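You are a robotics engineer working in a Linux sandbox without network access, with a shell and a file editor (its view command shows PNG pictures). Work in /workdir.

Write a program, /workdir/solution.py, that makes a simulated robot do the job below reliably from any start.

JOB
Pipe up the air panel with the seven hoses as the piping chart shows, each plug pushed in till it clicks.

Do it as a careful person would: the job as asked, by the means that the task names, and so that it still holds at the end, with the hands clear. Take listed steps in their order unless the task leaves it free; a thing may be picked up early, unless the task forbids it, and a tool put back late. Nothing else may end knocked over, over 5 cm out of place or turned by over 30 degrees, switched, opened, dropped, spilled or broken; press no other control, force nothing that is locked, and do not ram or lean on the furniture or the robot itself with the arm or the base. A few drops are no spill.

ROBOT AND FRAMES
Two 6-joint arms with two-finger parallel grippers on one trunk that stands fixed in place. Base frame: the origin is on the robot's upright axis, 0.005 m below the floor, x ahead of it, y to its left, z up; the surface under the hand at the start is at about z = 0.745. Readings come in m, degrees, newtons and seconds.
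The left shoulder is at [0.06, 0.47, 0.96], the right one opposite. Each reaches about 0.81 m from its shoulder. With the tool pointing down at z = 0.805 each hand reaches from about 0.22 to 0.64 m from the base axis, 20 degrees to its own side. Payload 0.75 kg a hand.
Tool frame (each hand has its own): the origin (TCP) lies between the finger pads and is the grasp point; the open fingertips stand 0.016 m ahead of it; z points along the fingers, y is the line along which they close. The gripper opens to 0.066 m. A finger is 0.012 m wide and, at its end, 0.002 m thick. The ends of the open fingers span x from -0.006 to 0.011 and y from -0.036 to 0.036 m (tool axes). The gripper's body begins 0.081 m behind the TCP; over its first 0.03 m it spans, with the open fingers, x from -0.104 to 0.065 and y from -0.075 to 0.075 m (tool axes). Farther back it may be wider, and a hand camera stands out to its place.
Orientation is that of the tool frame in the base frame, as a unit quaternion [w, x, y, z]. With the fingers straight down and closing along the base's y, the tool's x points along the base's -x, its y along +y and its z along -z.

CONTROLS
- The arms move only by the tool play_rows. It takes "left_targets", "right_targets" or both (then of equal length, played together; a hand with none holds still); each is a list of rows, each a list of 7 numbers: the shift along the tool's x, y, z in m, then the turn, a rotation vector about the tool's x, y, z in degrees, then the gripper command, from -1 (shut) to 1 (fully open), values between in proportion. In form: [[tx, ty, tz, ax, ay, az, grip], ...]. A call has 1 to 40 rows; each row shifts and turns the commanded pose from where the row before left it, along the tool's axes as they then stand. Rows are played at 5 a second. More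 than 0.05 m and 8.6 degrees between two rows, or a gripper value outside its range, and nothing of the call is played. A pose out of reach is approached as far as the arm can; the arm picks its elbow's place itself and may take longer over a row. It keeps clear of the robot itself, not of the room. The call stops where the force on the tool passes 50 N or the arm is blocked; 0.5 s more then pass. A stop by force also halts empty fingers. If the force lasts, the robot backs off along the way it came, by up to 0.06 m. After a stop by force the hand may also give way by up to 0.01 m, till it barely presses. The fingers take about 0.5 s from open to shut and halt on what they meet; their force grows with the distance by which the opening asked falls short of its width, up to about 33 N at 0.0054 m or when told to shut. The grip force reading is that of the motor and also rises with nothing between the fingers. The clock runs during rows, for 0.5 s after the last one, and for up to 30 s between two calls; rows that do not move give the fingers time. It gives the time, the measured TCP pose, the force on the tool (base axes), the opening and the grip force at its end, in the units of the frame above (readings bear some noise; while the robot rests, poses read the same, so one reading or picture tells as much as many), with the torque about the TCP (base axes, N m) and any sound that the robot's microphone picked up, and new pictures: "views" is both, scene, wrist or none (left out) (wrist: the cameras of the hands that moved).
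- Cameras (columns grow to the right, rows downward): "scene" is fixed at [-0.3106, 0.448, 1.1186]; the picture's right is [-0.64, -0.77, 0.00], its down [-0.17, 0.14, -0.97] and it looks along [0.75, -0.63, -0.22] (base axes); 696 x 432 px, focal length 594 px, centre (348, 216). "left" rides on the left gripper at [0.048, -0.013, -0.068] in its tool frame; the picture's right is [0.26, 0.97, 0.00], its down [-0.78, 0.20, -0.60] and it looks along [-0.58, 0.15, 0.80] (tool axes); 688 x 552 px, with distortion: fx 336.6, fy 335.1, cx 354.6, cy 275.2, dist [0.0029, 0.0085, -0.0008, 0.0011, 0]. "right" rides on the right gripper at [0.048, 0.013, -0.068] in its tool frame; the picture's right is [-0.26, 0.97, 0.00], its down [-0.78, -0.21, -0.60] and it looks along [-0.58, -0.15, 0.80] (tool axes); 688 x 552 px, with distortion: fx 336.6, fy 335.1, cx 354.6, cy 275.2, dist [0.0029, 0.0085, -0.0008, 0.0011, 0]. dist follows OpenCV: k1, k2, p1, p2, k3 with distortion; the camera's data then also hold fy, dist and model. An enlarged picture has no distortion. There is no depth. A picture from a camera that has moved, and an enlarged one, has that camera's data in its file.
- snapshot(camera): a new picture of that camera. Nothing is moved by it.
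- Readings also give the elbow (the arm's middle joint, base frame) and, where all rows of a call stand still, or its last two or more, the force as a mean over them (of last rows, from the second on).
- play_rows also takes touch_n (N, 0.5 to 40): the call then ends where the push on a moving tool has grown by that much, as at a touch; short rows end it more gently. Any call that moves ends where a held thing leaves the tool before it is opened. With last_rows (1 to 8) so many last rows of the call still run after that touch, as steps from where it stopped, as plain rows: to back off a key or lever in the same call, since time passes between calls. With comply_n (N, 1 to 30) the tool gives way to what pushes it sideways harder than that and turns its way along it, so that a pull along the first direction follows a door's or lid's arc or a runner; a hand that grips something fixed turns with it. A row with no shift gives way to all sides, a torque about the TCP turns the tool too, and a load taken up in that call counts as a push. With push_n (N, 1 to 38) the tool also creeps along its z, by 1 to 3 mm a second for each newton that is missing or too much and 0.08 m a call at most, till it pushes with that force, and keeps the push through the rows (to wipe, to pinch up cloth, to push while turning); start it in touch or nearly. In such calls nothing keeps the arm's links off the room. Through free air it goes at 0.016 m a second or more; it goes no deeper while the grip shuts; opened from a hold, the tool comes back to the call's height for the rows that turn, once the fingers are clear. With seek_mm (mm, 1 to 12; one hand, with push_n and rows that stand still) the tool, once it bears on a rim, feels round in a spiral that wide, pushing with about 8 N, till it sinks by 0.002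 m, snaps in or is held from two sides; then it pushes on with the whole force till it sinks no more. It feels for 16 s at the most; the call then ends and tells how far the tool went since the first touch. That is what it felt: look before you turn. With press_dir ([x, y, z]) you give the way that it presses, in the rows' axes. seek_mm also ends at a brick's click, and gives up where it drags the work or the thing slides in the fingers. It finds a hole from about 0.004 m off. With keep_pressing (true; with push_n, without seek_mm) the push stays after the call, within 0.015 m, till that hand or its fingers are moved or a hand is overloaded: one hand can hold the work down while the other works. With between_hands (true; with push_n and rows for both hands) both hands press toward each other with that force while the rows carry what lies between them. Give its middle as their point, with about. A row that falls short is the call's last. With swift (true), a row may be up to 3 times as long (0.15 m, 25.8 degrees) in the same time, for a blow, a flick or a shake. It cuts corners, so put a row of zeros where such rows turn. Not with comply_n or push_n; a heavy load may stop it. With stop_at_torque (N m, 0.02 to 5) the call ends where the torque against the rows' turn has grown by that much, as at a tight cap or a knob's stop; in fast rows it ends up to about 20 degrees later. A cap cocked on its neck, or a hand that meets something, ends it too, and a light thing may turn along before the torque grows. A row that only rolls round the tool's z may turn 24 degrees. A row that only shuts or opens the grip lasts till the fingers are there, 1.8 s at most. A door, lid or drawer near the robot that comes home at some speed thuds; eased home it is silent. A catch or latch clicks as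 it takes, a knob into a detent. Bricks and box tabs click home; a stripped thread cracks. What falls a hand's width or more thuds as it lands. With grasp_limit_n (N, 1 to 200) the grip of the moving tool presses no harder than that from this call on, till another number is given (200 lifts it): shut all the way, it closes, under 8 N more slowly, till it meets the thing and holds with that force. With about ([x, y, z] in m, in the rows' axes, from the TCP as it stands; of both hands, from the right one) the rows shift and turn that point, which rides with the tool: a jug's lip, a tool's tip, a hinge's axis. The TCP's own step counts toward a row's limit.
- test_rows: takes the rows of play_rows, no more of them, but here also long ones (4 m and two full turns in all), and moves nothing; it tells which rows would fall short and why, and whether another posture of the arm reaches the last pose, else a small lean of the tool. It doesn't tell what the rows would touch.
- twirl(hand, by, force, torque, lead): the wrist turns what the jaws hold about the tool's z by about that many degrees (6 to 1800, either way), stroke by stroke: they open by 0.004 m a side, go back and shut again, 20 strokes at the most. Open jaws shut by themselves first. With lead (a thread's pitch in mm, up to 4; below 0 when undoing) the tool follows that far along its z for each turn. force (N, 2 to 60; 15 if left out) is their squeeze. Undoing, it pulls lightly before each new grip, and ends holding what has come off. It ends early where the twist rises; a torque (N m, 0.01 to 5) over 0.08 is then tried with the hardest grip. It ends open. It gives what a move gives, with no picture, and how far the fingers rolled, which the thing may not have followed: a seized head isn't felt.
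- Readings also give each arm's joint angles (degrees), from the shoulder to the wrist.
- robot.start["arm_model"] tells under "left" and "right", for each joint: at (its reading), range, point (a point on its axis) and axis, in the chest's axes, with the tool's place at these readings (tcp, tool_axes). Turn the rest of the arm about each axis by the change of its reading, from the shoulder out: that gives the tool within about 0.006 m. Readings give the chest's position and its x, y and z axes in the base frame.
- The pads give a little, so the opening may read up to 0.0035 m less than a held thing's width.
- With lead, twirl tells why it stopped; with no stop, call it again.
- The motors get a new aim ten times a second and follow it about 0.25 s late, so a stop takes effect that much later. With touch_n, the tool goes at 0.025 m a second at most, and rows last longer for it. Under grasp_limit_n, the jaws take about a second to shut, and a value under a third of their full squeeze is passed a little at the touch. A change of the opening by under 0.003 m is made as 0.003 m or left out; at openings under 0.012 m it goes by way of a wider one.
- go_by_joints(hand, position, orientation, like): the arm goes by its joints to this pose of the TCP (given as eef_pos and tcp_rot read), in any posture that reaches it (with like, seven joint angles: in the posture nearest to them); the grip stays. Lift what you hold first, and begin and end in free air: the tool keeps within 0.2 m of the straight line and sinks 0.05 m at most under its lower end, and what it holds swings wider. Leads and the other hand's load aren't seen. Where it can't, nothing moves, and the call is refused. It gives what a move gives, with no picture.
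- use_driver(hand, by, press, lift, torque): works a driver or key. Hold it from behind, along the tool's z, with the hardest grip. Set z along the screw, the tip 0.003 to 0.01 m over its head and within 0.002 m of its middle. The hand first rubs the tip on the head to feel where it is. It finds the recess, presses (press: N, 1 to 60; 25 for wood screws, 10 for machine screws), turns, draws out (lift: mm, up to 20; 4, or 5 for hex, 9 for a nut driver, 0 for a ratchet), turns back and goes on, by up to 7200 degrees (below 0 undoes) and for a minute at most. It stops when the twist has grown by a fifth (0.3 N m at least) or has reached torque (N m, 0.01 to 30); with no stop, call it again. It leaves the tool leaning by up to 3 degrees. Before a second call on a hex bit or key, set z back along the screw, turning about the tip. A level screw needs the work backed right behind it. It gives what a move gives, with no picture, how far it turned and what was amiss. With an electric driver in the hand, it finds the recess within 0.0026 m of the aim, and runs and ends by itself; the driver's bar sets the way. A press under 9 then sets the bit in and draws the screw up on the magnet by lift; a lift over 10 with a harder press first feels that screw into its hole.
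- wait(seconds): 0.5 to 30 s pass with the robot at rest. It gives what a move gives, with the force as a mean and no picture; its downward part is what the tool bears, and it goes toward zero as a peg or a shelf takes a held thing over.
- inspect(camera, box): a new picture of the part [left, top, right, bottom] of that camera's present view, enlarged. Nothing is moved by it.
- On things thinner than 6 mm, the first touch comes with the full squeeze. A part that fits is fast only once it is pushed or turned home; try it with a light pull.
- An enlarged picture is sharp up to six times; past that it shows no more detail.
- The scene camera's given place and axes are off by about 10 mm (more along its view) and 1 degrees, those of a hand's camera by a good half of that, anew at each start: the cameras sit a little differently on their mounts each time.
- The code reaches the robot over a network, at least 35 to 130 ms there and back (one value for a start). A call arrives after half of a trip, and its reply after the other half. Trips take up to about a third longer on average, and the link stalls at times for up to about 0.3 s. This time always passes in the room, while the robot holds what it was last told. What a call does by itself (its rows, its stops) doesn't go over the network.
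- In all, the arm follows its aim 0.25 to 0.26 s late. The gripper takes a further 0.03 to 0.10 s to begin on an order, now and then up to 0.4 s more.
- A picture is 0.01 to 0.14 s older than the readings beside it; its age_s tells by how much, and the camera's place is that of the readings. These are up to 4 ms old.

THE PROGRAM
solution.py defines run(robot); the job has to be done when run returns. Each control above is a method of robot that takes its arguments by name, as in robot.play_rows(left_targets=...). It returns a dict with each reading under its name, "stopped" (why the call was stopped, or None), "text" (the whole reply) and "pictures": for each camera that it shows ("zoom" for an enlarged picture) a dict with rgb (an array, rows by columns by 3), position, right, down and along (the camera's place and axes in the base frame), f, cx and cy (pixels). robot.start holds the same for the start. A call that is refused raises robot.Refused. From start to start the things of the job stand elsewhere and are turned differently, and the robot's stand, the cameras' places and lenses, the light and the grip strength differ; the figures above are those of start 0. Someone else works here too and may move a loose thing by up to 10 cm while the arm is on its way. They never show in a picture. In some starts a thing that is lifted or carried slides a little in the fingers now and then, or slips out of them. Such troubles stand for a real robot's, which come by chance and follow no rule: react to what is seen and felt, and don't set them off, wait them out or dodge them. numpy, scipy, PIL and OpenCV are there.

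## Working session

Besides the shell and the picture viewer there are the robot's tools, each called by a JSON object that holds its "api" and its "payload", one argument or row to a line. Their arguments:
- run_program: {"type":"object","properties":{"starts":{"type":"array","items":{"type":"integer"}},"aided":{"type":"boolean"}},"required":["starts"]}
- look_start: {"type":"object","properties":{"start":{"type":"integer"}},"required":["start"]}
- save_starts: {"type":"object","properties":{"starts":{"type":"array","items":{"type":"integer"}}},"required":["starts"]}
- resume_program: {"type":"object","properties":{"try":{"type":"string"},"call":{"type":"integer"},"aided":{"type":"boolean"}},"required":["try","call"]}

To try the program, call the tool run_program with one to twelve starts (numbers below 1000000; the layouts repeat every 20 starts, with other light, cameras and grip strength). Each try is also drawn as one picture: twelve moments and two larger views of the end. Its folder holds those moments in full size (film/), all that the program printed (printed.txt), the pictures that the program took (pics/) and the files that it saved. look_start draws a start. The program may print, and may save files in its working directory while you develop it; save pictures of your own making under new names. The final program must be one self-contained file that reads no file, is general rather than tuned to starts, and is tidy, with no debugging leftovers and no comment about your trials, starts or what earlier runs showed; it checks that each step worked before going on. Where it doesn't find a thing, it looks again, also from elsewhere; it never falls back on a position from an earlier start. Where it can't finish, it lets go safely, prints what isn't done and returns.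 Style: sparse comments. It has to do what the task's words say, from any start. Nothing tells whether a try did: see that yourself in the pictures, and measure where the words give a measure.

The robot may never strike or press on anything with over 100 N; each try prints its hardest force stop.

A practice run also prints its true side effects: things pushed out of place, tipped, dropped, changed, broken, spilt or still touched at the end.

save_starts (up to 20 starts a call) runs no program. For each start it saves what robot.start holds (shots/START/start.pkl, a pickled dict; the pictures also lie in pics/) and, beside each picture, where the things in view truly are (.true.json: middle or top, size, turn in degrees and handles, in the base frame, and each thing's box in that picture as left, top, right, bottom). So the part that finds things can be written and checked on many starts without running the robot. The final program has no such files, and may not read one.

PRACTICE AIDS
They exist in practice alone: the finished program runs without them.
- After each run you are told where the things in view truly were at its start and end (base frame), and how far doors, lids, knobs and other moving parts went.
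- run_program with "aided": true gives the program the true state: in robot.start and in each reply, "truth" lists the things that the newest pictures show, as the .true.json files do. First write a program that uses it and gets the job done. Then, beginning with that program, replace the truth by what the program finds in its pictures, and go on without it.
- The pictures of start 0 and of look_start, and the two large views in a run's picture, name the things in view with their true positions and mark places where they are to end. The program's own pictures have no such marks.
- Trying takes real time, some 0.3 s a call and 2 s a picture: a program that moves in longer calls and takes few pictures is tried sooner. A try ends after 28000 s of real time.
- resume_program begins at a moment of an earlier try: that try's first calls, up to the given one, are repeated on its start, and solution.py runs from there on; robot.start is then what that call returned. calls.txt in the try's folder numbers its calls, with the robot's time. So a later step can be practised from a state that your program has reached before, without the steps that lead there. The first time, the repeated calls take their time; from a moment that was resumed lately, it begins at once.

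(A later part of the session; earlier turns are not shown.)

```bash
cd /workdir && cat src/a_base.py src/b_arm.py src/c_panel.py
```

```text
"""Pipe up the air panel: calibrate on its labels, trace the hoses, push each plug home."""
import itertools
from collections import namedtuple

import cv2
import numpy as np
from scipy import ndimage as ndi
from scipy.optimize import least_squares
from scipy.spatial.transform import Rotation

MM = 0.001
UP = np.array([0.0, 0.0, 1.0])
JOINTS = [0, 1, 3, 4, 5, 6]

PORTS = ["REGULATOR OUT", "MANIFOLD IN", "MANIFOLD 1", "MANIFOLD 2", "START 1 IN", "START 1 OUT",
         "START 2 IN", "START 2 OUT", "VALVE P", "VALVE X", "VALVE A", "VALVE B",
         "CYLINDER DOWN", "CYLINDER UP"]
CHART = [("blue", 0, 1), ("blue", 3, 8), ("yellow", 2, 4), ("yellow", 5, 6), ("yellow", 7, 9),
         ("red", 10, 12), ("green", 11, 13)]

# Proportions of the panel and the plugs; their size and place are measured.
# Panel axes: x into the ports, y along the row of labels, z up from the manifold's top.
PORT_Y = np.array([4.4, -52, -89.73, -127.56, -176.87, -214.86, -267.4, -305.56, -365.9,
                   -404.24, -442.51, -480.8, -536.02, -634.72]) * MM
LABEL_Z = np.array([5.7] + [0] * 7 + [1.9] * 4 + [7.8] * 2) * MM
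LABEL_SIZE = np.array([12.35, 28.5]) * MM
CORNERS = np.array([[1, 1], [1, -1], [-1, -1], [-1, 1]]) * 0.5
LABELS = np.c_[0 * PORT_Y, PORT_Y, LABEL_Z][:, None] + np.c_[CORNERS * LABEL_SIZE, np.zeros(4)]
MOUTHS = np.c_[np.full(14, -19.9 * MM), PORT_Y, np.full(14, -13.6 * MM)]
TABLE_Z = -44.2 * MM
SLEEVE_R, SLEEVE_HALF, STEM_END, FERRULE_END = 6.6 * MM, 12.35 * MM, 25 * MM, 20 * MM
BEVEL, BORE_R, STEM_R, HOSE_R = 0.45 * MM, 3.7 * MM, 3 * MM, 2 * MM
# One finger in tool axes, from its inner face outward: its end, and a section farther back.
FINGER = np.array([[-1.8, 0, 16], [8, 0, 16], [8, 2, 16], [-1.8, 2, 16],
                   [-13.5, 3.6, -14], [13.9, 3.6, -14], [13.9, 16, -14], [-13.5, 16, -14]]) * MM


class Trouble(Exception):
    """A step has not worked; the hand is to let go and the table to be looked at again."""


def need(ok, what):
    if not ok:
        raise Trouble(what)


def rot(w):
    return Rotation.from_rotvec(w).as_matrix()


def rotvec(R):
    return Rotation.from_matrix(R).as_rotvec()


def unit(v):
    return v / (np.linalg.norm(v, axis=-1, keepdims=True) + 1e-12)


def norm(v):
    return np.linalg.norm(v, axis=-1)


def apply(R, v):
    return np.einsum("...ij,...j->...i", R, v)


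def wrap(a):
    return (a + np.pi) % (2 * np.pi) - np.pi


def heading(a):
    return np.stack([np.cos(a), np.sin(a), 0 * np.asarray(a)], -1)


def grid(*axes):
    return [v.ravel() for v in np.meshgrid(*axes, indexing="ij")]


def sample(image, uv):
    return ndi.map_coordinates(image, [uv[..., 1], uv[..., 0]], order=1, mode="nearest")


def tool_axes(yaw=0.0, pitch=0.0, roll=0.0):
    """Fingers down, leaning by pitch toward the heading yaw and rolled about it (degrees)."""
    angles = np.stack(np.broadcast_arrays(yaw, roll, -np.asarray(pitch)), -1)
    return Rotation.from_euler("ZXY", angles, degrees=True).as_matrix() * [-1, 1, -1]


def fingers(opening, length=1.0):
    one = np.r_[FINGER[:4], FINGER[:4] + length * (FINGER[4:] - FINGER[:4])] + [0, opening / 2, 0]
    return np.array([one, one * [1, -1, 1]])


class Chain:
    """Kinematics of one arm; all methods take batches."""

    def __init__(self, model, chest):
        self.at = np.radians(model["at"])[JOINTS]
        self.range = np.radians(model["range"])[JOINTS]
        self.points = np.array(model["point"])[JOINTS] + chest
        self.axes = unit(np.array(model["axis"])[JOINTS])
        self.skews = np.cross(np.eye(3), self.axes[:, None])
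        self.tcp = np.array(model["tcp"]) + chest
        self.tool = rot(rotvec(np.array(model["tool_axes"]).T))
        self.shoulder = self.points[1]

    def frames(self, q):
        turn = (np.asarray(q) - self.at)[..., None, None]
        steps = np.eye(3) + np.sin(turn) * self.skews + (1 - np.cos(turn)) * (self.skews @ self.skews)
        R, t = np.eye(3), np.zeros(3)
        axes, points = np.zeros((2,) + turn.shape[:-2] + (3,))
        for i in range(6):
            axes[..., i, :], points[..., i, :] = R @ self.axes[i], R @ self.points[i] + t
            R = R @ steps[..., i, :, :]
            t = points[..., i, :] - R @ self.points[i]
        return R @ self.tcp + t, R @ self.tool, axes, points

    def fk(self, q):
        return self.frames(q)[:2]

    def jacobian(self, q):
        p, R, axes, points = self.frames(q)
        return p, R, np.swapaxes(np.concatenate([np.cross(axes, p[..., None, :] - points), axes], -1), -1, -2)

    def ik(self, p, R, q):
        for _ in range(40):
            p1, R1, J = self.jacobian(q)
            e = np.concatenate([p - p1, rotvec(R @ np.swapaxes(R1, -1, -2))], -1)
            if np.abs(e).max() < 1e-6:
                break
            Jt = np.swapaxes(J, -1, -2)
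            d = np.linalg.solve(Jt @ J + 2e-5 * np.eye(6), Jt @ e[..., None])[..., 0]
            q = q + d * 0.4 / np.maximum(0.4, np.abs(d).max(-1, keepdims=True))
        return q, np.abs(e).max(-1) < 1e-4

    def solve(self, p, R):
        """Elbow-up posture for a pose, and how far it is from trouble (radians; < 0: unusable)."""
        p, R = np.asarray(p, float), np.asarray(R)
        out = p - 0.2 * R[..., 2] - self.shoulder
        bearing = np.arctan2(out[..., 1], out[..., 0])
        roll = wrap(np.arctan2(-R[..., 1, 0], -R[..., 0, 0]) - bearing)
        sign = np.sign(self.axes[0, 2])
        seed = np.stack(np.broadcast_arrays(sign * bearing, 0.3, 1.4, 0.0, 1.2, roll * self.roll_sign()), -1)
        q, ok = self.ik(p, R, seed)
        q = wrap(q)
        room = np.minimum(q - self.range[:, 0], self.range[:, 1] - q).min(-1)
        room = np.minimum.reduce([room, q[..., 2] - 0.45, q[..., 4] - 0.15, 1.5 - np.abs(q[..., 3])])
        return q, np.where(ok, room, -1.0)

    def roll_sign(self):
        return -np.sign(self.axes[5] @ self.tool[:, 2])

    def weight_torque(self, q):
        p, R, axes, points = self.frames(q)
        upper = 0.35 * points[..., 1, :] + 0.65 * points[..., 2, :]
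        fore = 0.4 * points[..., 2, :] + 0.6 * points[..., 4, :]
        torque = 0
        for weight, last, centre in ((7.8, 1, upper), (7.2, 2, fore), (7.8, 5, p + R @ [-0.008, 0, -0.11])):
            moment = np.cross(centre[..., None, :] - points, -weight * UP)
            torque = torque + (axes * moment).sum(-1) * (np.arange(6) <= last)
        return torque


class View:
    """A picture of a hand's camera; place and axes are set from the arm's calibration."""

    def __init__(self, picture, arm):
        self.rgb, self.arm, self.q, self.opening = picture["rgb"], arm, arm.q.copy(), arm.opening
        self.focal = np.array([picture["f"], picture.get("fy", picture["f"])], float)
        self.centre = np.array([picture["cx"], picture["cy"]], float)
        self.dist = np.array(picture.get("dist", np.zeros(5)), float)
        self.size = np.array(self.rgb.shape[1::-1])
        self.ids, self.corners, self.quads = np.zeros(0, int), np.zeros((0, 4, 2)), None
        self.place()

    def place(self):
        self.eye, self.R = self.arm.camera(self.q)

    def pixels(self, local):
        n = local[..., :2] / np.maximum(local[..., 2:], 1e-3)
        k1, k2, p1, p2, k3 = self.dist
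        x, y = n[..., 0], n[..., 1]
        r2 = np.minimum(x * x + y * y, 3.0)
        gain = 1 + r2 * (k1 + r2 * (k2 + r2 * k3))
        bent = np.stack([x * gain + 2 * p1 * x * y + p2 * (r2 + 2 * x * x),
                         y * gain + 2 * p2 * x * y + p1 * (r2 + 2 * y * y)], -1)
        return bent * self.focal + self.centre

    def project(self, points):
        return self.pixels((points - self.eye) @ self.R)

    def normalised(self, uv):
        K = np.array([[self.focal[0], 0, self.centre[0]], [0, self.focal[1], self.centre[1]], [0, 0, 1]])
        uv = np.asarray(uv, float)
        return cv2.undistortPoints(uv.reshape(-1, 1, 2), K, self.dist).reshape(uv.shape)

    def on_level(self, n, z):
        rays = np.concatenate([n, np.ones(n.shape[:-1] + (1,))], -1) @ self.R.T
        return self.eye + rays * ((z - self.eye[2]) / np.minimum(rays[..., 2:], -1e-3))

    def inside(self, uv, margin=3):
        return ((uv > margin) & (uv < self.size - 1 - margin)).all(-1)

    def hidden(self, uv):
        t, M = self.arm.mount()
        hulls = [cv2.convexHull(np.float32(f)) for f in self.pixels((fingers(self.opening, 1.5) - t) @ M)]
        return np.array([max(cv2.pointPolygonTest(h, (float(u), float(v)), True) for h in hulls)
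                         for u, v in uv]) > -0.005 * self.focal[0]


class Arm:
    """One arm. Poses are true ones; q and cmd are in the motors' own readings."""

    # Joint offsets, give under weight, shift and turn of the camera, blur of label edges.
    SPREAD = np.r_[[0.035] * 6, [0.004] * 3, [0.01] * 3, [0.007] * 3, [0.012] * 3, 0.3]
    STIFFNESS = np.array([70.0, 265, 230, 54, 112, 30])

    def __init__(self, robot, name):
        start = robot.start
        self.robot, self.name, self.side = robot, name, 1 if name == "left" else -1
        self.chain = Chain(start["arm_model"][name], np.array(start["chest position"]))
        picture = start["pictures"][name]
        self.mount_t = self.chain.tool.T @ (picture["position"] - self.chain.tcp)
        self.mount_R = self.chain.tool.T @ self.camera_axes(picture)
        self.par = np.zeros(len(self.SPREAD))
        self.play = np.radians([0.36, 0.8, 0.5, 0.25, 0.15, 0.25])
        self.grip, self.parked, self.clicked = 1.0, False, False
        self.other = self.blind = self.lead = None
        self.read(start)
        self.cmd = self.q.copy()

    @staticmethod
    def camera_axes(picture):
        return rot(rotvec(np.array([picture["right"], picture["down"], picture["along"]]).T))

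    def read(self, reply):
        self.reply = reply
        self.clicked |= any(line.startswith("heard") and ("snap" in line or "click" in line)
                            for line in reply.get("text", "").splitlines())
        self.opening = reply[self.name + "_gripper_width"]
        q = np.radians(reply[self.name + "_joint angles"])[JOINTS]
        picture = reply["pictures"].get(self.name)
        if picture is None:
            w, *xyz = reply[self.name + "_tcp_rot"]
            p, R = np.array(reply[self.name + "_eef_pos"]), Rotation.from_quat([*xyz, w]).as_matrix()
            weights = np.array([1 / 0.05e-3] * 3 + [1 / 0.6e-3] * 3)
        else:
            R = self.camera_axes(picture) @ self.mount_R.T
            p = picture["position"] - R @ self.mount_t
            weights = np.array([1 / 0.04e-3] * 3 + [1 / 0.1e-3] * 3)
        p0, R0, J = self.chain.jacobian(q)
        A, e = J * weights[:, None], np.r_[p - p0, rotvec(R @ R0.T)] * weights
        self.q = q + np.linalg.solve(A.T @ A + np.eye(6) / 0.5e-3 ** 2, A.T @ e)

    def true_joints(self, q, par=None):
        par = self.par if par is None else par
        return q + par[:6] + par[6:12] * self.chain.weight_torque(q)

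    def reading_for(self, true):
        q = true - self.par[:6]
        return q - self.par[6:12] * self.chain.weight_torque(q)

    def mount(self, par=None):
        par = self.par if par is None else par
        return self.mount_t + par[12:15], rot(par[15:18]) @ self.mount_R

    def pose(self):
        return self.chain.fk(self.true_joints(self.q))

    def camera(self, q, par=None):
        p, R = self.chain.fk(self.true_joints(q, par))
        t, M = self.mount(par)
        return p + R @ t, R @ M

    def rows(self, commands):
        p, R = self.chain.fk(np.vstack([self.cmd, commands]))
        back = np.swapaxes(R[:-1], -1, -2)
        return np.c_[apply(back, np.diff(p, axis=0)), np.degrees(rotvec(back @ R[1:])), np.full(len(back), self.grip)]

    def send(self, commands, learn=0.0, **options):
        """Play motor commands; True unless stopped. Rows are relative to a command that can't be
        read, so after free moves its estimate is drawn toward what the joints' lag implies."""
        commands = np.atleast_2d(commands)
        before = np.vstack([self.cmd, commands])
        for first in range(0, len(commands), 40):
            part = commands[first:first + 40]
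            try:
                self.read(self.robot.play_rows(**{self.name + "_targets": self.rows(part).tolist()}, **options))
            except self.robot.Refused:
                note('TROUBLE refused', traceback.format_exc())  # dbg
                return False
            self.cmd, self.parked = part[-1], False
            if self.reply["stopped"]:
                self.cmd = self.q.copy()
                return False
        if learn:
            lag, last = self.cmd - self.q, before[-1] - before[max(0, len(before) - 5)]
            expected = np.where(np.abs(last) > 0.002, np.sign(last) * self.play, np.clip(lag, -self.play, self.play))
            gain = 1.0 if np.abs(expected - lag).max() > 0.03 else learn * np.array([1, 1, 1, 0.7, 0.7, 0.7])
            self.cmd = self.cmd + gain * (expected - lag)
        return True

    def sweep(self, command, pace=1.0, start=None):
        start = self.cmd if start is None else start
        p, R = self.chain.fk(np.linspace(start, command, 21))
        need = 20 * max(norm(np.diff(p, axis=0)).max() / 0.045,
                        norm(rotvec(np.swapaxes(R[:-1], -1, -2) @ R[1:])).max() / 0.14) / pace
        steps = np.r_[0.5, np.ones(max(0, int(np.ceil(need - 1.3)))), 0.6, 0.2] if need > 0.3 else np.ones(1)
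        return start + (np.cumsum(steps) / steps.sum())[:, None] * (command - start)

    def goal(self, p, R):
        true, room = self.chain.solve(p, R)
        return self.reading_for(true) if room > -0.1 else None

    def move(self, p, R, pace=1.0, straight=False, **options):
        goal = self.goal(p, R)
        if goal is None:
            return False
        commands = self.sweep(goal + self.play * np.clip((goal - self.q) / 0.002, -1, 1), pace)
        if straight:
            part = (norm(commands - self.cmd) / max(1e-9, norm(commands[-1] - self.cmd)))[:, None]
            seeds = self.q + part * (goal - self.q)
            ends = self.chain.fk(np.array([self.q, goal]))[0]
            path, ok = self.chain.ik(ends[0] + part * (ends[1] - ends[0]), self.chain.fk(seeds)[1], seeds)
            if ok.all():
                commands = commands + path - seeds
        return self.send(commands, learn=0.6, **options)

    def approach(self, p, R, way, run_up=7 * MM, within=0.6 * MM, **options):
        """Come to a pose along a direction so that every joint ends on a known side of its friction."""
        goal, back = self.goal(p, R), self.goal(p - way * run_up, R)
        if goal is None or back is None:
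            return False
        sense = np.sign(goal - back + 1e-9)
        back = goal - sense * np.maximum(np.abs(goal - back), np.radians([0.25, 0.2, 0.25, 0.5, 0.5, 0.5]))
        self.lead = sense * self.play
        for n in range(7):
            first = self.sweep(back + self.play * np.sign(back - self.q), 0.5)
            last = self.lead + back + np.array([0, 0.35, 0.7, 0.9, 1])[:, None] * (goal - back)
            if not self.send(np.vstack([first, last]), learn=0.65, **options):
                return False
            miss = self.pose()[0] - p
            if max(norm(miss - way * (miss @ way)), abs(miss @ way) / 2) < within + n * 0.3 * MM:
                return True
        return False

    def advance(self, shift, count=3, **options):
        """Go on from an approach by a shift, the joints keeping their lag."""
        p, R = self.chain.fk(self.q)
        path = self.chain.ik(p + np.linspace(0, 1, count + 1)[1:, None] * shift, R, np.tile(self.q, (count, 1)))[0]
        return self.send(path + self.cmd - self.q, **options)

    def bend(self, force, point):
        """How far the soft joints give under a force at a point."""
        p, _, J = self.chain.jacobian(self.true_joints(self.q))
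        return J.T @ np.r_[force, np.cross(point - p, force)] / self.STIFFNESS

    def set_opening(self, width):
        self.grip = float(np.clip(width / 0.033 - 1, -1, 1))

    def view(self):
        return View(self.reply["pictures"][self.name], self)

    def zoom(self, view, point, factor):
        half = view.size / factor / 2
        centre = np.clip(view.project(point), half, view.size - half)
        box = [int(v) for v in (*(centre - half), *(centre + half))]
        return View(self.robot.inspect(camera=self.name, box=box)["pictures"]["zoom"], self)

    def facing(self, point, distance, R):
        """TCP place from which the camera sees the point between the fingers."""
        t = self.mount()[0]
        return point - R @ (t - unit(t) * distance)

    def park(self):
        if not self.parked:
            self.parked = self.move([0.33, 0.52 * self.side, 1.0], tool_axes())


def edge_offsets(field, uv, normals, reach, step=0.5):
    """Where the field falls most steeply along each normal: offsets (pixels) and slopes."""
    s = np.arange(-reach, reach + 0.01, step)
    at = uv[:, None] + s[:, None] * normals[:, None]
    slope = -np.gradient(sample(field, at), step, axis=1)
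    peak = slope.max(1)
    w = np.maximum(slope - 0.5 * peak[:, None], 0) * (np.abs(s - s[slope.argmax(1)][:, None]) < 3) + 1e-9
    return (w * s).sum(1) / w.sum(1), peak


def refine_quad(field, quad):
    for _ in range(2):
        lines = []
        for a, b in zip(quad, np.roll(quad, -1, 0)):
            length, along = norm(b - a), unit(b - a)
            out = np.array([along[1], -along[0]])
            out *= np.sign(out @ (a - quad.mean(0)))
            trim = min(2.5, length / 4)
            t = np.linspace(trim, length - trim, max(4, int(length / 1.5)))
            e, _ = edge_offsets(field, a + t[:, None] * along, np.tile(out, (len(t), 1)), 3, 0.25)
            miss = 0 * t
            for _ in range(4):
                line = np.polyfit(t, e, 1, w=1 / np.hypot(1, miss / 0.25))
                miss = e - np.polyval(line, t)
            if np.median(np.abs(miss)) > 0.3:
                return None
            lines.append(np.cross([*(a + line[1] * out), 1], [*(b + np.polyval(line, length) * out), 1]))
        corners = np.cross(np.roll(lines, 1, 0), lines)
        if np.abs(corners[:, :2] - quad * corners[:, 2:]).max() > 6 * np.abs(corners[:, 2]).min():
            return None
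        quad = corners[:, :2] / corners[:, 2:]
    return quad


def find_labels(view):
    """Corners of the yellow, lettered rectangles, in normalised picture coordinates."""
    f = cv2.GaussianBlur(view.rgb.astype(np.float32), (0, 0), 0.7)
    yellow = np.minimum(f[..., 0], f[..., 1]) - f[..., 2]
    mask = ((yellow > 35) & (yellow > 0.28 * f.max(2))).astype(np.uint8)
    found = []
    for contour in cv2.findContours(mask, cv2.RETR_EXTERNAL, cv2.CHAIN_APPROX_NONE)[0]:
        hull = cv2.convexHull(contour)
        area = cv2.contourArea(hull)
        if area < 130 or len(hull) < 4 or cv2.contourArea(contour) < 0.55 * area:
            continue
        quad = cv2.approxPolyN(hull, 4, ensure_convex=True).reshape(-1, 2).astype(np.float32)
        if len(quad) != 4 or cv2.contourArea(quad) > 1.15 * area or not view.inside(quad).all():
            continue
        inner = cv2.fillConvexPoly(0 * mask, np.int32(np.round(0.2 * quad.mean(0) + 0.8 * quad)), 1)
        dark, light = np.percentile(f[..., 1][inner > 0], [4, 70])
        quad = refine_quad(yellow, quad.astype(float)) if dark < 0.75 * light else None
        if quad is not None:
            found.append(view.normalised(quad))
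    return found


def corner_order(corners, model):
    return norm((model - model.mean(0))[:, None] - (corners - corners.mean(0))).argmin(1)


def find_fingertips(arm, views):
    """The fingertips' corners in tool axes and where the camera sees them; also the fingers' mask."""
    view = views[0]
    light = np.percentile([v.rgb.max(2) for v in views], 65, axis=0).astype(np.float32)
    level = np.median(light[:120])
    shade = -np.minimum(cv2.GaussianBlur(light, (0, 0), 0.8), 0.85 * level)
    dark = ndi.label(ndi.binary_opening(np.percentile([v.rgb.max(2) for v in views], 80, axis=0) < 0.55 * level))[0]
    dark = (dark > 0) & (np.bincount(dark.ravel())[dark] > 0.02 * dark.size)
    arm.blind = ndi.binary_dilation(dark, iterations=5)
    to_edge = ndi.distance_transform_edt(dark) + ndi.distance_transform_edt(~dark)
    t, M = arm.mount()
    shape = fingers(view.opening, 0.6)

    def corners(d):
        return (shape - t - d[:3]) @ rot(d[3:]) @ M

    edges = []
    for k, uv in enumerate(view.pixels(corners(np.zeros(6)))):
        hull = cv2.convexHull(np.float32(uv), returnPoints=False).ravel()
        edges += [(k, a, b) for a, b in zip(hull, np.roll(hull, 1)) if min(a, b) < 4 and norm(uv[a] - uv[b]) > 15]
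    k, a, b = np.repeat(edges, 10, axis=0).T
    part = np.tile(np.linspace(0.15, 0.85, 10), len(edges))[:, None]

    def outline(d):
        uv = view.pixels(corners(d))
        normals = unit(uv[k, b] - uv[k, a])[:, ::-1] * [1, -1]
        normals *= np.sign((normals * (uv[k, a] - uv.mean(1)[k])).sum(1))[:, None]
        return uv[k, a] + part * (uv[k, b] - uv[k, a]), normals

    shifts = np.transpose(grid(*[np.arange(-22, 23, 2) * MM] * 3))
    samples = (shape[k, a] + part * (shape[k, b] - shape[k, a]))[::2]
    gaps = [sample(to_edge, view.pixels((point - t - shifts) @ M)) for point in samples]
    d = np.r_[shifts[np.sum(np.square(gaps), axis=0).argmin()], np.zeros(3)]
    for reach in (12, 5, 3):
        uv, normals = outline(d)
        seen = uv + edge_offsets(shade, uv, normals, reach)[0][:, None] * normals
        fit = least_squares(lambda x: np.r_[((outline(x)[0] - seen) * normals).sum(1), x[:3] / 0.01, x[3:] / 0.005],
                            d, x_scale=MM, loss="cauchy", f_scale=reach / 4)
        d = fit.x
    local = corners(d)[:, :2].reshape(-1, 3)
    note('  tips', arm.name, d[:3] * 1000, np.percentile(np.abs(fit.fun), [50, 85, 100]))  # dbg
    return (shape[:, :2].reshape(-1, 3), local[:, :2] / local[:, 2:]) if np.percentile(np.abs(fit.fun), 85) < 2.5 else None


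class Panel:
    """Place, turn and size of the panel, fitted together with the errors of both arms."""

    def __init__(self, arms, views):
        self.arms, self.views, self.tips = arms, views, {}
        self.par = np.array([0.55, 0.25, 0.785, 0.0, 1.0])

    def world(self, points, par=None):
        par = self.par if par is None else par
        return (points * par[4]) @ rot(UP * par[3]).T + par[:3]

    def local(self, points):
        n = points.shape[-1]
        return (points - self.par[:n]) @ rot(UP * self.yaw)[:n, :n]

    @property
    def scale(self):
        return self.par[4]

    @property
    def yaw(self):
        return self.par[3]

    @property
    def inward(self):
        return heading(self.yaw)

    @property
    def table(self):
        return self.par[2] + TABLE_Z * self.scale

    def mouth(self, port):
        return self.world(MOUTHS[port])

    def guess(self):
        """Name the labels by the pattern of their gaps, before anything is calibrated."""
        rows = []
        for view in self.views:
            view.quads = find_labels(view)
            quads = np.reshape(view.quads, (-1, 4, 2))
            xy = view.on_level(quads, self.par[2])[..., :2]
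            flat = (np.abs(np.ptp(xy, axis=1) / LABEL_SIZE - 1.05) < [0.45, 0.25]).all(1)
            if flat.sum() >= 4:
                rows.append((view, quads[flat], xy[flat]))
        if not rows:
            return False
        middles, gains = np.arange(-0.4, 0.4, 0.002), np.arange(0.85, 1.2, 0.01)
        model = middles[:, None, None] + gains[:, None] * (PORT_Y - PORT_Y.mean())
        scores = [np.maximum(0, 1 - (np.abs(model[..., None] - xy[..., 1].mean(1)).min(2) / 0.006) ** 2).sum(-1)
                  for _, _, xy in rows]
        best = sum(ndi.maximum_filter(s, (21, 13)) for s in scores)
        i, j = np.unravel_index(ndi.gaussian_filter(best, 3).argmax(), best.shape)
        near = (np.abs(middles - middles[i]) < 0.027)[:, None] & (np.abs(gains - gains[j]) < 0.1)
        front = []
        for (view, quads, xy), score in zip(rows, scores):
            gaps = np.abs(model[np.unravel_index((score * near).argmax(), score.shape)][:, None] - xy[..., 1].mean(1))
            x = xy[..., 0].mean(1)
            keep = np.flatnonzero((gaps.min(0) < 0.007) & (np.abs(x - np.median(x)) < 0.04))
            if len(keep) >= 4:
                view.ids = gaps.argmin(0)[keep]
                view.corners = np.array([quads[k, corner_order(xy[k], CORNERS * LABEL_SIZE)] for k in keep])
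                front.append(np.median(x[keep]))
        if len({i for view in self.views for i in view.ids}) < 9:
            return False
        self.par[:2] = np.median(front), middles[i] - PORT_Y.mean() * gains[j]
        self.par[4] = gains[j]
        self.fit()
        return True

    def match(self, view, slack):
        """Name the labels of a view from the calibration; slack in metres."""
        if view.quads is None:
            view.quads = find_labels(view)
        local = (self.world(LABELS) - view.eye) @ view.R
        depth = np.maximum(local[..., 2:], 1e-3)
        model, ids, corners = local[..., :2] / depth, [], []
        for quad in view.quads:
            i = norm(model.mean(1) - quad.mean(0)).argmin()
            quad = quad[corner_order(quad, model[i])]
            miss = (quad - model[i]) * depth[i]
            shift = miss.mean(0)
            if norm(shift) < slack and np.abs(miss - shift).max() < 0.4 * MM + 0.1 * slack + depth[i, 0, 0] / view.focal[0]:
                ids.append(i)
                corners.append(quad)
        view.ids, view.corners = np.array(ids, int), np.array(corners).reshape(-1, 4, 2)
        return len(ids)

    @staticmethod
    def label_misses(points, corners, eye, R, blur):
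        local = (points - eye[..., None, :]) @ R
        n = local[..., :2] / local[..., 2:]
        return n - (unit(np.roll(n, 1, 1) - n) + unit(np.roll(n, -1, 1) - n)) * blur - corners

    def fit(self):
        data = []
        for arm in self.arms:
            views = [v for v in self.views if v.arm is arm and len(v.ids)]
            if views:
                owner = np.concatenate([[k] * len(v.ids) for k, v in enumerate(views)])
                data.append((arm, np.array([v.q for v in views]), owner, np.concatenate([v.ids for v in views]),
                             np.concatenate([v.corners for v in views]), np.array([v.focal[0] for v in views])[owner]))

        def misses(x):
            labels, out = self.world(LABELS, x[:5]), [(x[:5] - self.par) / [0.1, 0.1, 0.05, 0.1, 0.1]]
            for (arm, q, owner, ids, corners, focal), par in zip(data, x[5:].reshape(len(data), -1)):
                eye, R = arm.camera(q, par)
                e = 336 * self.label_misses(labels[ids], corners, eye[owner], R[owner], (par[18] / focal)[:, None, None])
                shared = np.stack([np.bincount(owner, v) / np.bincount(owner) for v in e.mean(1).T], -1)
                out += [2.5 * (e - shared[owner, None]).ravel(), 1.5 * shared.ravel(), par / Arm.SPREAD]
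                if self.tips.get(arm):
                    points, seen = self.tips[arm]
                    t, M = arm.mount(par)
                    local = (points - t) @ M
                    out.append(2 * 336 * (local[:, :2] / local[:, 2:] - seen).ravel())
            return np.concatenate(out)

        x = np.concatenate([self.par] + [d[0].par for d in data])
        x = least_squares(misses, x, x_scale=np.r_[[0.01] * 5, np.tile(Arm.SPREAD, len(data))],
                          loss="soft_l1", f_scale=2.0, max_nfev=15).x
        self.par = x[:5]
        for d, par in zip(data, x[5:].reshape(len(data), -1)):
            d[0].par = par
        for view in self.views:
            view.place()
        return np.median(np.abs(misses(x)))

    def settle(self, view):
        """Correct the view's own place by the labels that it shows."""
        if not self.match(view, 9 * MM):
            return
        points, blur = self.world(LABELS)[view.ids], view.arm.par[18] / view.focal[0]

        def misses(d):
            e = self.label_misses(points, view.corners, view.eye + d[:3], view.R @ rot(d[3:]), blur)
            return np.r_[e.ravel() * view.focal[0] / 0.25, d[:3] / (0.7 * MM), d[3:] / 0.003]

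        d = least_squares(misses, np.zeros(6), x_scale=MM, loss="soft_l1", f_scale=2.0).x
        view.eye, view.R = view.eye + d[:3], view.R @ rot(d[3:])
```

```bash
cd /workdir && cat src/d_plug.py src/e_cal.py src/f_table.py
```

```text
TINTS = {"blue": (-1, 0, 1), "yellow": (0.5, 0.5, -1), "red": (1, -0.7, -0.3), "green": (-0.8, 1, -0.2)}
# Hue and its leeway (degrees), and the chroma that counts in full.
HUES = {"blue": (218, 38, 0.38), "yellow": (49, 30, 0.5), "red": (-2, 30, 0.42), "green": (135, 42, 0.22)}


def colour_scores(rgb, grey):
    r, g, b = np.moveaxis(cv2.GaussianBlur(rgb.astype(np.float32), (0, 0), 0.6) / np.float32(grey), -1, 0)
    chroma = r - (g + b) / 2 + 0.866j * (g - b)
    size, hue = np.abs(chroma), np.angle(chroma)
    return np.array([np.clip((size - 0.04) / full, 0, 1)
                     * np.clip(2.2 * (1 - np.abs(wrap(hue - np.radians(middle))) / np.radians(leeway)), 0, 1)
                     for middle, leeway, full in HUES.values()], np.float32)


def sleeve_outline(centre, axis, eye, scale):
    """Points of the sleeve's silhouette and the tangents there."""
    r, half = (SLEEVE_R - BEVEL) * scale, (SLEEVE_HALF - BEVEL) * scale
    ahead = (eye - centre) @ axis
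    toward = eye - centre - ahead * axis
    graze = np.arccos(min(0.99, r / norm(toward)))
    u = unit(toward)
    w = np.cross(axis, u)
    along = np.linspace(-0.88, 0.88, 12) * half
    arcs = [np.pi + np.r_[-1.3:-0.75:5j, 0.75:1.3:5j] if ahead * end > half + 0.05 * norm(toward)
            else np.linspace(-0.7, 0.7, 10) * graze for end in (-1, 1)]
    angle = np.r_[[graze] * 12, [-graze] * 12, arcs[0], arcs[1]][:, None]
    t = np.r_[along, along, [-half] * 10, [half] * 10][:, None]
    tangents = np.where(np.arange(44)[:, None] < 24, axis, np.cos(angle) * w - np.sin(angle) * u)
    points = centre + t * axis + r * (np.cos(angle) * u + np.sin(angle) * w)
    out = unit(np.cross(tangents, points - eye))
    return points + BEVEL * scale * out * np.sign((out * (points - centre)).sum(1))[:, None], tangents


def cauchy(miss, scale):
    return np.sign(miss) * scale * np.sqrt(np.log1p((miss / scale) ** 2))


def fit_sleeve(view, colour, centre, frame, spread, scale, search):
    """Fit a plug's sleeve to its edges. frame: columns along, across and over the plug;
    spread: how far it may lie off along these, and be turned about the last two."""
    field = cv2.GaussianBlur(view.rgb.astype(np.float32) @ np.float32(TINTS[colour]), (0, 0), 1.0)

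    def placed(d):
        return centre + frame @ d[:3], rot(frame[:, 1:] @ d[3:]) @ frame[:, 0]

    d, reach = np.zeros(5), search * view.focal[0] / norm(centre - view.eye)
    while True:
        c, a = placed(d)
        points, tangents = sleeve_outline(c, a, view.eye, scale)
        uv = view.project(points)
        normals = unit(view.project(points + 1e-4 * tangents) - uv)[:, ::-1] * [1, -1]
        normals *= np.sign(((uv - view.project(c)) * normals).sum(1))[:, None]
        offsets, slope = edge_offsets(field, uv, normals, reach)
        free = view.inside(uv) & ~view.hidden(uv)
        good = free & (slope > max(1.5, 0.2 * np.percentile(slope, 80)))
        seen = uv + offsets[:, None] * normals

        def misses(x):
            return ((view.project(sleeve_outline(*placed(x), view.eye, scale)[0]) - seen) * normals).sum(1)

        soft = max(0.5, reach / 6)
        d = least_squares(lambda x: np.r_[cauchy(misses(x)[good], soft), 0.5 * x / spread], d,
                          x_scale=spread, max_nfev=12).x
        if reach <= 3:
            view.dbg = (view.project(sleeve_outline(*placed(d), view.eye, scale)[0]), seen[good])  # dbg
            return (*placed(d), (good & (np.abs(misses(d)) < 1.0)).sum() / max(16, free.sum()))
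        reach = max(3, reach / 2)


def find_sleeve(view, colour, centre, frame, spread, scale):
    fits = []
    for search in (4.5 * MM, 2 * MM, 9 * MM):
        fits.append(fit_sleeve(view, colour, centre, frame, np.array(spread), scale, search))
        if fits[-1][2] > 0.8:
            break
    return max(fits, key=lambda fit: fit[2])


def fit_bore(view, mouth, inward, scale):
    """Where the port's mouth is seen, from the inner edge of its blue ring; None if unsure."""
    field = -cv2.GaussianBlur(view.rgb.astype(np.float32) @ np.float32(TINTS["blue"]), (0, 0), 1.2)
    angle = np.linspace(0, 2 * np.pi, 48, endpoint=False)[:, None]
    spokes = np.cos(angle) * np.cross(UP, inward) + np.sin(angle) * UP
    rim = view.project(mouth + spokes * BORE_R * scale)
    normals = unit(np.roll(rim, 1, 0) - np.roll(rim, -1, 0))[:, ::-1] * [1, -1]
    normals *= np.sign(((rim - rim.mean(0)) * normals).sum(1))[:, None]
    per_mm = MM * view.focal[0] / ((mouth - view.eye) @ view.R[:, 2])
    grid = np.arange(-3.5, 3.6, 0.25) * per_mm
    shifts = np.stack(np.meshgrid(grid, grid), -1).reshape(-1, 1, 2)
    inner, outer = (sample(field, rim + shifts + side * normals) for side in (-0.4 * per_mm, 0.4 * per_mm))
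    shift = shifts[np.clip(inner - outer, -25, 25).sum(1).argmax(), 0]
    for reach in (5, 3):
        uv = rim + shift
        offsets, slope = edge_offsets(field, uv, normals, reach)
        good = (slope > max(1.5, 0.3 * np.percentile(slope, 80))) & ~view.hidden(uv) & view.inside(uv)
        if good.sum() < 18:
            return None
        A = np.c_[normals, np.ones(48)][good]
        fit = least_squares(lambda d: np.r_[A @ d - offsets[good], d[2]], np.zeros(3), loss="cauchy", f_scale=0.7)
        shift = shift + fit.x[:2]
    view.dbg = (rim + shift, (uv + offsets[:, None] * normals)[good])  # dbg
    if (np.abs(fit.fun) < 1.2).sum() < 18:
        return None
    ray = unit(view.R @ np.r_[view.normalised(view.project(mouth) + shift), 1])
    return view.eye + ray * ((mouth - view.eye) @ ray)


STATIONS = [0.63, 0.49, 0.35, 0.21, 0.07, -0.07, -0.21, -0.35, -0.49, -0.63]
LOOKOUTS = [0.385, 0.42, 0.35]


def overlook(arms, stations, x):
    """Pictures of the table from over these values of y."""
    views = {}
    for arm in sorted(arms, key=lambda a: a.parked):
        R = tool_axes(0, -22, -9 * arm.side)
        own = sorted((y for y in stations if y * arm.side > 0), key=abs)
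        if own and abs(arm.pose()[0][1]) > abs(np.mean(own)):
            own.reverse()
        for y in own:
            if abs(y) < 0.3:
                arm.other.park()
            arm.grip = 1.0
            if arm.move(arm.facing(np.array([x, y, 0.74]), 0.31, R), R, views="wrist"):
                views[y] = arm.view()
    return views


def calibrate(arms, panel):
    """Look at the labels from many sides to learn the arms' errors; True if the pictures agree."""
    slants = [(35, 0, 0, 0.2), (-35, 5, 10, 0.14), (0, -20, -10, 0.13), (50, 0, -15, 0.17), (-40, 5, -20, 0.2),
              (0, 15, -10, 0.25)]
    for arm in sorted(arms, key=lambda a: a.parked):
        arm.other.park()
        own = [i for i in range(14) if panel.mouth(i)[1] * arm.side > -0.05][::arm.side]
        plan = [(own[k * len(own) // 6], *slant) for k, slant in enumerate(slants)]
        plan += [(i, 0, 15, -np.clip(30 - 90 * panel.mouth(i)[1] * arm.side, 0, 30), 0.135) for i in own[::-1]]
        for k, (i, yaw, pitch, roll, distance) in enumerate(plan):
            R = tool_axes(yaw * arm.side, pitch, roll * arm.side)
            target = panel.world(LABELS[i].mean(0)) - 0.02 * panel.inward
            if arm.move(arm.facing(target, distance, R), R, views="wrist"):
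                panel.views.append(arm.view())
                panel.match(panel.views[-1], 14 * MM)
            if k in (1, 4):
                panel.fit()
        panel.tips[arm] = find_fingertips(arm, [v for v in panel.views if v.arm is arm])
    for slack in (8 * MM, 4 * MM):
        panel.fit()
        for view in panel.views:
            panel.match(view, slack)
    return panel.fit() < 1.0


def find_panel(arms):
    for x in LOOKOUTS:
        for arm in arms:
            arm.par[:] = 0
        survey = overlook(arms, STATIONS[1:-1], x)
        panel = Panel(arms, list(survey.values()))
        if panel.guess() and calibrate(arms, panel):
            return panel, survey
    raise Trouble("the panel isn't found")


COLOURS = list(HUES)
LENGTHS = {"blue": 0.392, "yellow": 0.285, "red": 0.325, "green": 0.333}
PARTNER = {a: b for _, *pair in CHART for a, b in (pair, pair[::-1])}
STEP, NO_WAY = 3 * MM, 45.0


def patch(along, across):
    return np.stack(np.meshgrid(along, across), -1).reshape(-1, 2) * MM


def laid_out(offsets, centre, angle):
    """Offsets (along, across) placed at centres with headings; they become the last axis but one."""
    way = heading(np.asarray(angle))[..., None, :2]
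    return np.asarray(centre)[..., None, :2] + offsets[:, :1] * way + offsets[:, 1:] * way[..., ::-1] * [-1, 1]


def matchings(items):
    if not items:
        yield []
    for k in range(1, len(items)):
        for rest in matchings(items[1:k] + items[k + 1:]):
            yield [(items[0], items[k])] + rest


def resample(line, count):
    run = np.r_[0, np.cumsum(norm(np.diff(line, axis=0)))]
    return np.stack([np.interp(np.linspace(0, run[-1], count), run, v) for v in line.T], -1)


def bearing(v):
    return np.arctan2(v[..., 1], v[..., 0])


class End:
    """A plug, loose on the table or in a port; score tells how well it was seen."""

    def __init__(self, colour, centre, angle, port=None, score=1.0):
        self.colour, self.centre, self.angle, self.port, self.score = colour, centre, angle, port, score

    def along(self, distance):
        return self.centre + distance * heading(self.angle)


class Hose:
    """Two ends and the course between them; sure tells how clearly they belong together."""

    POINTS = 41

    def __init__(self, ends, path, sure):
        self.ends, self.colour, self.sure = ends, ends[0].colour, sure
        tips = [end.along(0 if end.port is None else 0.015)[:2] for end in ends]
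        self.course = resample(np.vstack([tips[0], path, tips[1]]), 6 * self.POINTS - 5)
        self.line, self.length = self.course[::6], LENGTHS[self.colour] + 2 * FERRULE_END
        self.free = [k for k in (0, -1) if ends[k].port is None]
        self.ports, self.covers = None, {}

    def turning(self, yaw):
        """How far the hose will turn from end to end once both plugs point this way."""
        a, b = (end.angle for end in self.ends)
        angles = np.r_[a + np.pi, bearing(np.diff(self.course, axis=0)), b]
        return wrap(np.diff(angles)).sum() + wrap(a - yaw) - wrap(b - yaw)


class Table:
    """A map of the hoses' colours in front of the panel, one millimetre a cell."""

    SHAPE = (520, 1240)

    def __init__(self, panel):
        self.panel, self.layers, self.ends, self.hoses, self.filled = panel, {}, [], [], {}
        self.corner = np.array([0.11, panel.par[1] - 0.95, panel.table + 5 * MM])
        self.points = self.corner + np.moveaxis(np.indices(self.SHAPE + (1,))[..., 0], 0, -1) * MM
        local = panel.local(self.points)
        self.area = (local[..., 0] < -14 * MM) & (local[..., 1] < 0.25) & (local[..., 1] > -0.93)

    def sample(self, field, points, outside=0.0):
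        cells = np.moveaxis((points[..., :2] - self.corner[:2]) / MM, -1, 0)
        return ndi.map_coordinates(field, cells, order=1, cval=outside)

    def paint(self, field, end, half_length, half_width, value):
        box = laid_out(CORNERS * 2 * [half_length, half_width], end.centre, end.angle)
        cv2.fillConvexPoly(field, np.int32(16 * (box - self.corner[:2])[:, ::-1] / MM), value, shift=4)

    def cells(self, line):
        return [np.int32(np.round((line - self.corner[:2])[:, ::-1] / MM))]

    def outline(self, line):
        """Distance from a hose's course; below zero inside its loop."""
        blank = np.ones(self.SHAPE, np.uint8)
        distance = cv2.distanceTransform(cv2.polylines(blank, self.cells(line), False, 0), cv2.DIST_L2, 5) * MM
        return np.where(cv2.fillPoly(blank, self.cells(line), 0), distance, -distance)

    def take(self, views):
        for station, view in views.items():
            self.panel.settle(view)
            first, last = np.clip((view.eye[1] - self.corner[1]) / MM + np.array([-260, 260]), 0, self.SHAPE[1] - 2)
            part = np.s_[:, int(first):int(last) + 2]
            uv = view.project(self.points[part]).astype(np.float32)
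            seen = self.area[part] & (cv2.remap(np.uint8(~view.arm.blind), uv, None, cv2.INTER_NEAREST) > 0)
            if seen.sum() > 5000:
                rgb = cv2.remap(view.rgb, uv, None, cv2.INTER_LINEAR)
                grey = np.median(rgb[seen], axis=0)
                scores = [cv2.morphologyEx(score, cv2.MORPH_TOPHAT, np.ones((35, 35))) for score in colour_scores(rgb, grey)]
                slant = np.where(seen, np.abs(self.points[part][..., 1] - view.eye[1]), 1.0)
                self.layers[station] = view, grey, part, slant, scores
        least = np.ones(self.SHAPE)
        for _, _, part, slant, _ in self.layers.values():
            least[part] = np.minimum(least[part], slant)
        self.seen, self.scores = least < 1, np.zeros((4,) + self.SHAPE, np.float32)
        for _, _, part, slant, scores in self.layers.values():
            for total, score in zip(self.scores, scores):
                total[part] = np.maximum(total[part], score * (slant < np.minimum(least[part] + 0.016, 1)))

    def nearest_view(self, point):
        return min(self.layers.values(), key=lambda layer: abs(layer[0].eye[1] - point[1]))[:2]

    def seat(self, port):
        return self.panel.mouth(port) - 11 * MM * self.panel.inward

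    def mapped(self, point):
        """Where a point above the table shows on the map."""
        eye = self.nearest_view(point)[0].eye
        return eye + (point - eye) * (eye[2] - self.corner[2]) / (eye[2] - point[2])

    def in_port(self, port):
        return End(self.filled[port], self.mapped(self.seat(port)), self.panel.yaw, port)

    def loop(self, colour, ports):
        """The course that a hose takes between two ports."""
        a, b = (self.seat(p) - FERRULE_END * self.panel.inward for p in ports)
        t = np.linspace(0, 1, 41)[:, None]
        loops = (a + (b - a) * t * t * (3 - 2 * t)
                 - np.arange(0.05, 0.3, 0.005)[:, None, None] * 3 * t * (1 - t) * self.panel.inward)
        best = np.abs(norm(np.diff(loops, axis=1)).sum(1) - LENGTHS[colour]).argmin()
        return np.vstack([self.panel.mouth(ports[0]), loops[best], self.panel.mouth(ports[1])])[:, :2]

    def shows_plug(self, port):
        view, grey = self.nearest_view(self.seat(port))
        spots = view.project(self.seat(port) + np.arange(-8, 1, 2)[:, None] * MM * self.panel.inward)
        score = colour_scores(view.rgb, grey)[COLOURS.index(self.filled[port])]
        return sample(score, spots).mean() > 0.2

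    def stands_out(self, port):
        """Whether the plug's bright ferrule begins farther from the port than that of a seated one."""
        view, out = self.nearest_view(self.seat(port))[0], np.arange(17, 34, 0.2) * MM * self.panel.scale
        pale = sample(np.float32(view.rgb.min(2)), view.project(self.panel.mouth(port) - out[:, None] * self.panel.inward))
        return out[ndi.gaussian_filter1d(pale, 5, order=1).argmax()] > 25.5 * MM * self.panel.scale

    def lying(self, colour, place, angle, score):
        return End(colour, np.r_[place, self.panel.table + SLEEVE_R * self.panel.scale], wrap(angle), score=score)

    def find_plugs(self, colour, count):
        s, k = self.panel.scale, COLOURS.index(colour)
        own, others = self.scores[k].copy(), np.delete(self.scores, k, 0).max(0)
        for port in self.filled:
            if self.filled[port] == colour:
                self.paint(own, self.in_port(port), 18 * MM, 12 * MM, 0)
        inside = patch(np.linspace(-10.5, 10.5, 8), np.linspace(-5, 5, 5)) * s
        sides = patch(np.linspace(-10, 10, 6), [-9.5, 9.5]) * s
        beyond = patch([-18, -15.5, 15.5, 18], np.linspace(-5, 5, 5)) * s
        tail = patch(np.linspace(21.5, 29, 6), [0]) * s
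        angles, plugs = np.radians(np.arange(0, 180, 5)), []
        cells = np.argwhere(ndi.uniform_filter(own, 11) > 0.5)
        centres = self.corner[:2] + cells[cells.sum(1) % 2 == 0] * MM

        def fits(places):
            mean = [self.sample(field, laid_out(offsets, places[:, None], angles)).mean(-1)
                    for field, offsets in ((own, inside), (others, inside), (own, sides), (own, beyond))]
            return mean[0] + 0.6 * np.minimum(mean[1], 0.3) - 0.45 * mean[2] - 0.8 * mean[3]

        score = fits(centres)
        while len(plugs) < count and score.size and score.max() > 0.6:
            i, j = np.unravel_index(score.argmax(), score.shape)
            fan = angles[j] + np.array([[0], [np.pi]]) + np.radians([-10, -5, 0, 5, 10])
            hose = self.sample(own, laid_out(tail, centres[i], fan)).mean(-1).max(-1)
            plugs.append(self.lying(colour, centres[i], angles[j] + np.pi * (hose[0] > hose[1]), score[i, j]))
            if abs(hose[0] - hose[1]) < 0.55:
                self.doubtful.append(plugs[-1])
            plugs[-1].tag = '%.2f %.1f' % (score.max(), abs(hose[0] - hose[1]))  # dbg
            self.paint(own, plugs[-1], 12 * MM, 6 * MM, 0)
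            near = norm(centres - centres[i]) < 0.035
            score[near] = fits(centres[near])
        return plugs

    def hose_cost(self, colour):
        k = COLOURS.index(colour)
        own, cover = self.scores[k].copy(), np.delete(self.scores, k, 0).max(0)
        for end in self.ends:
            if end.colour == colour:
                self.paint(own, end, 13 * MM, 8 * MM, 0)
            self.paint(cover, end, 22 * MM, 4 * MM, 0.7)
        own /= np.maximum(0.5, cv2.dilate(own, np.ones((5, 5))))
        return 1 - np.maximum.reduce([own, 0.7 * cv2.dilate(cover, np.ones((3, 3))), np.float32(0.65) * ~self.seen])

    def trace(self, start, ends, cost):
        """Follow the hose from a plug by a beam search: the cheapest way to each other plug, and to none."""
        back, length = -(FERRULE_END + 2 * MM) * self.panel.scale, LENGTHS[start.colour]
        tails, angles = np.array([e.along(back)[:2] for e in ends]), np.array([e.angle for e in ends])
        raised = np.array([e.port is not None for e in ends]) * 1.0
        lengths, leeway = np.array([[length], [0.035]]) + [[0.012], [0.025]] * (raised + (start.port is not None))
        turns = np.array([-0.3, -0.18, -0.1, -0.04, 0, 0.04, 0.1, 0.18, 0.3])
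        place = laid_out(patch([0], [-4, -2, 0, 2, 4]), start.along(back), start.angle)
        angle, total = np.full(5, start.angle + np.pi), np.array([1.0, 0.3, 0, 0.3, 1.0])
        history, best = [], {}
        for n in range(1, int(1.2 * length / STEP)):
            angle = (angle[:, None] + turns).ravel()
            parent = np.arange(len(angle)) // len(turns)
            place = place[parent] + STEP * heading(angle)[:, :2]
            total = (total[:, None] + 5 * turns ** 2).ravel() + self.sample(cost, place, 0.35)
            order = total.argsort()
            key = np.int64(np.c_[place / (1.5 * MM), angle / 0.12] + 4096) @ [1, 1 << 14, 1 << 28]
            order = order[np.sort(np.unique(key[order], return_index=True)[1])]
            region = np.int64(place[order] / 0.012 + 512) @ [1, 1024]
            grouped, rank = region.argsort(kind="stable"), np.empty(len(order), int)
            rank[grouped] = np.arange(len(order)) - np.searchsorted(region[grouped], region[grouped])
            order = order[(rank < 30) & (total[order] < total.min() + 16)][:900]
            place, angle, total = place[order], angle[order], total[order]
            history.append((place, parent[order]))
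            closing = (total[:, None] + (norm(place[:, None] - tails) / ((4 + 3 * raised) * MM)) ** 2
                       + (wrap(angle[:, None] - angles) / 0.4) ** 2 + ((n * STEP / lengths - 1) / leeway) ** 2)
            for end, column in zip(ends, closing.T):
                if end is not start and column.min() < best.get(end, (NO_WAY,))[0]:
                    best[end] = column.min(), n, column.argmin()
            if n * STEP < 0.95 * length:
                best[None] = total[0], n, 0
        found = {}
        for end, (value, n, i) in best.items():
            path = []
            for place, parent in history[n - 1::-1]:
                path.append(place[i])
                i = parent[i]
            found[end] = value, np.array(path[::-1])
        return found

    def orient(self, plug, ends, cost):
        """Turn a plug round if its hose is better followed from its other end."""
        prices = {}
        for plug.angle in (plug.angle, wrap(plug.angle + np.pi)):
            prices[plug.angle] = (min(value + 5 * (end is None) for end, (value, _) in self.trace(plug, ends, cost).items())
                                  - 1.5 * np.cos(plug.angle - self.panel.yaw))
        plug.angle = min(prices, key=prices.get)

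    def join(self, a, b, ways, sure):
        """The hose between two ends; where the second isn't seen, it is taken to be where the hose runs out."""
        if b is None:
            path = ways[a][None][1]
            way = unit(path[-1] - path[-6])
            return Hose([a, self.lying(a.colour, path[-1] + 0.035 * way, bearing(way), 0.0)], path, sure)
        halves = [ways[end][None][1][:int(0.45 * LENGTHS[a.colour] / STEP)] for end in (a, b)]
        found = [(NO_WAY, np.vstack([halves[0], halves[1][::-1]]))]
        found += [(ways[x][y][0], ways[x][y][1][::step]) for x, y, step in ((a, b, 1), (b, a, -1)) if y in ways[x]]
        return Hose([a, b], min(found, key=lambda way: way[0])[1], sure)

    def pair(self, colour, count, cost, before):
        """Find which ends belong together, from the hoses' courses and from what was known before."""
        ends = [e for e in self.ends if e.colour == colour]
        for plug in self.doubtful:
            if plug in ends:
                self.orient(plug, ends, cost)
        ways = {end: self.trace(end, ends, cost) for end in ends}

        def link(a, b):
            return min(ways[a].get(b, (NO_WAY,))[0], ways[b].get(a, (NO_WAY,))[0])

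        ends = [a for a in ends if a.score > 0.76 or any(link(a, b) < 25 for b in ends)]
        price = np.full((count, count), 0.6 * NO_WAY)
        for (i, a), (j, b) in itertools.combinations(enumerate(ends), 2):
            price[i, j] = link(a, b) if a.port is None or b.port is None else 1000
            for old in before:
                for x, y in (old.ends, old.ends[::-1]):
                    shifts = norm(np.array([x.centre - a.centre, y.centre - b.centre])[:, :2])
                    price[i, j] -= (old.colour == colour) * min(old.sure, 15) / np.prod(1 + (shifts / 0.04) ** 2)
        ranked = sorted((sum(price[p] for p in pairs), pairs) for pairs in matchings(list(range(count))))
        for i, j in ranked[0][1]:
            sure = min([value for value, pairs in ranked if (i, j) not in pairs] + [np.inf]) - ranked[0][0]
            if i < len(ends):
                self.hoses.append(self.join(ends[i], ends[j] if j < len(ends) else None, ways, sure))
                ends[i].tag = getattr(ends[i], 'tag', '') + ' p%.0f s%.0f' % (price[i, j], min(sure, 99))  # dbg

    def find_covers(self, hose):
        """Note the hoses that lie on this one, and at which of its points."""
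        own = self.sample(self.scores[COLOURS.index(hose.colour)], hose.course)
        for other in self.hoses:
            meeting = norm(hose.course[:, None] - other.course).min(1) < 3 * MM
            if other.colour == hose.colour:
                under = meeting & (len(hose.free) == 2 > len(other.free))
            else:
                under = meeting & (self.sample(self.scores[COLOURS.index(other.colour)], hose.course) > own + 0.35)
            if under.any():
                hose.covers[other] = np.flatnonzero(under) // 6

    def identify(self):
        """Find all hoses anew; True if every plug is accounted for."""
        before, self.hoses, self.ends, self.doubtful, counts = self.hoses, [], [], [], {}
        for colour in COLOURS:
            ports = [port for c, *pair in CHART if c == colour for port in pair]
            empty = sum(port not in self.filled for port in ports)
            held = [self.in_port(port) for port in ports if port in self.filled and PARTNER[port] not in self.filled]
            self.ends += self.find_plugs(colour, empty) + held
            counts[colour] = empty + len(held)
        costs = {colour: self.hose_cost(colour) for colour in COLOURS}
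        for colour in COLOURS:
            if any(end.colour == colour for end in self.ends):
                self.pair(colour, counts[colour], costs[colour], before)
        found = sum(end.score > 0 for hose in self.hoses for end in hose.ends)
        for colour, *ports in CHART:
            if all(port in self.filled for port in ports):
                ends = [self.in_port(port) for port in ports]
                self.hoses.append(self.join(*ends, {end: self.trace(end, ends, costs[colour]) for end in ends}, 0.0))
        self.clutter, self.raised = np.maximum(self.scores.max(0), ~self.area), np.zeros(self.SHAPE, np.float32)
        for hose in self.hoses:
            self.find_covers(hose)
            for k, half in ((0, hose.line[:21]), (-1, hose.line[20:])):
                if k in hose.free:
                    self.paint(self.clutter, hose.ends[k], 24 * MM, 2.5 * MM, 1)
                else:
                    cv2.polylines(self.raised, self.cells(half), False, 1, 6)
        return found == sum(counts.values())

    def crowding(self, centre, angle, inner, outer):
        """How much lies or hangs where the fingers come down, so many millimetres to either side."""
        strip = np.arange(inner, outer + 0.1, 1.5)
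        offsets, nearer = (patch(np.arange(-10, 5, 2), np.r_[side, -side]) for side in (strip, strip - 4))
        above = np.array([self.mapped(centre + h * MM * UP) for h in (8, 20, 32, 44)])
        hanging = self.sample(self.raised, laid_out(nearer, above, angle)).max(1) * [1, 1, 0.7, 0.35]
        return max(np.sort(self.sample(self.clutter, laid_out(offsets, centre, angle), 1.0))[-3:].mean(), hanging.max())

    def room(self, hose):
        """Distance from all but this hose."""
        field = self.clutter.copy()
        cv2.polylines(field, self.cells(hose.course), False, 0, 10)
        for k in hose.free:
            self.paint(field, hose.ends[k], 27 * MM, 10 * MM, 0)
        for other in self.hoses:
            if other is not hose:
                cv2.polylines(field, self.cells(other.course), False, 1, 4)
        return cv2.distanceTransform(np.uint8((field < 0.4) & self.area), cv2.DIST_L2, 5) * MM
```

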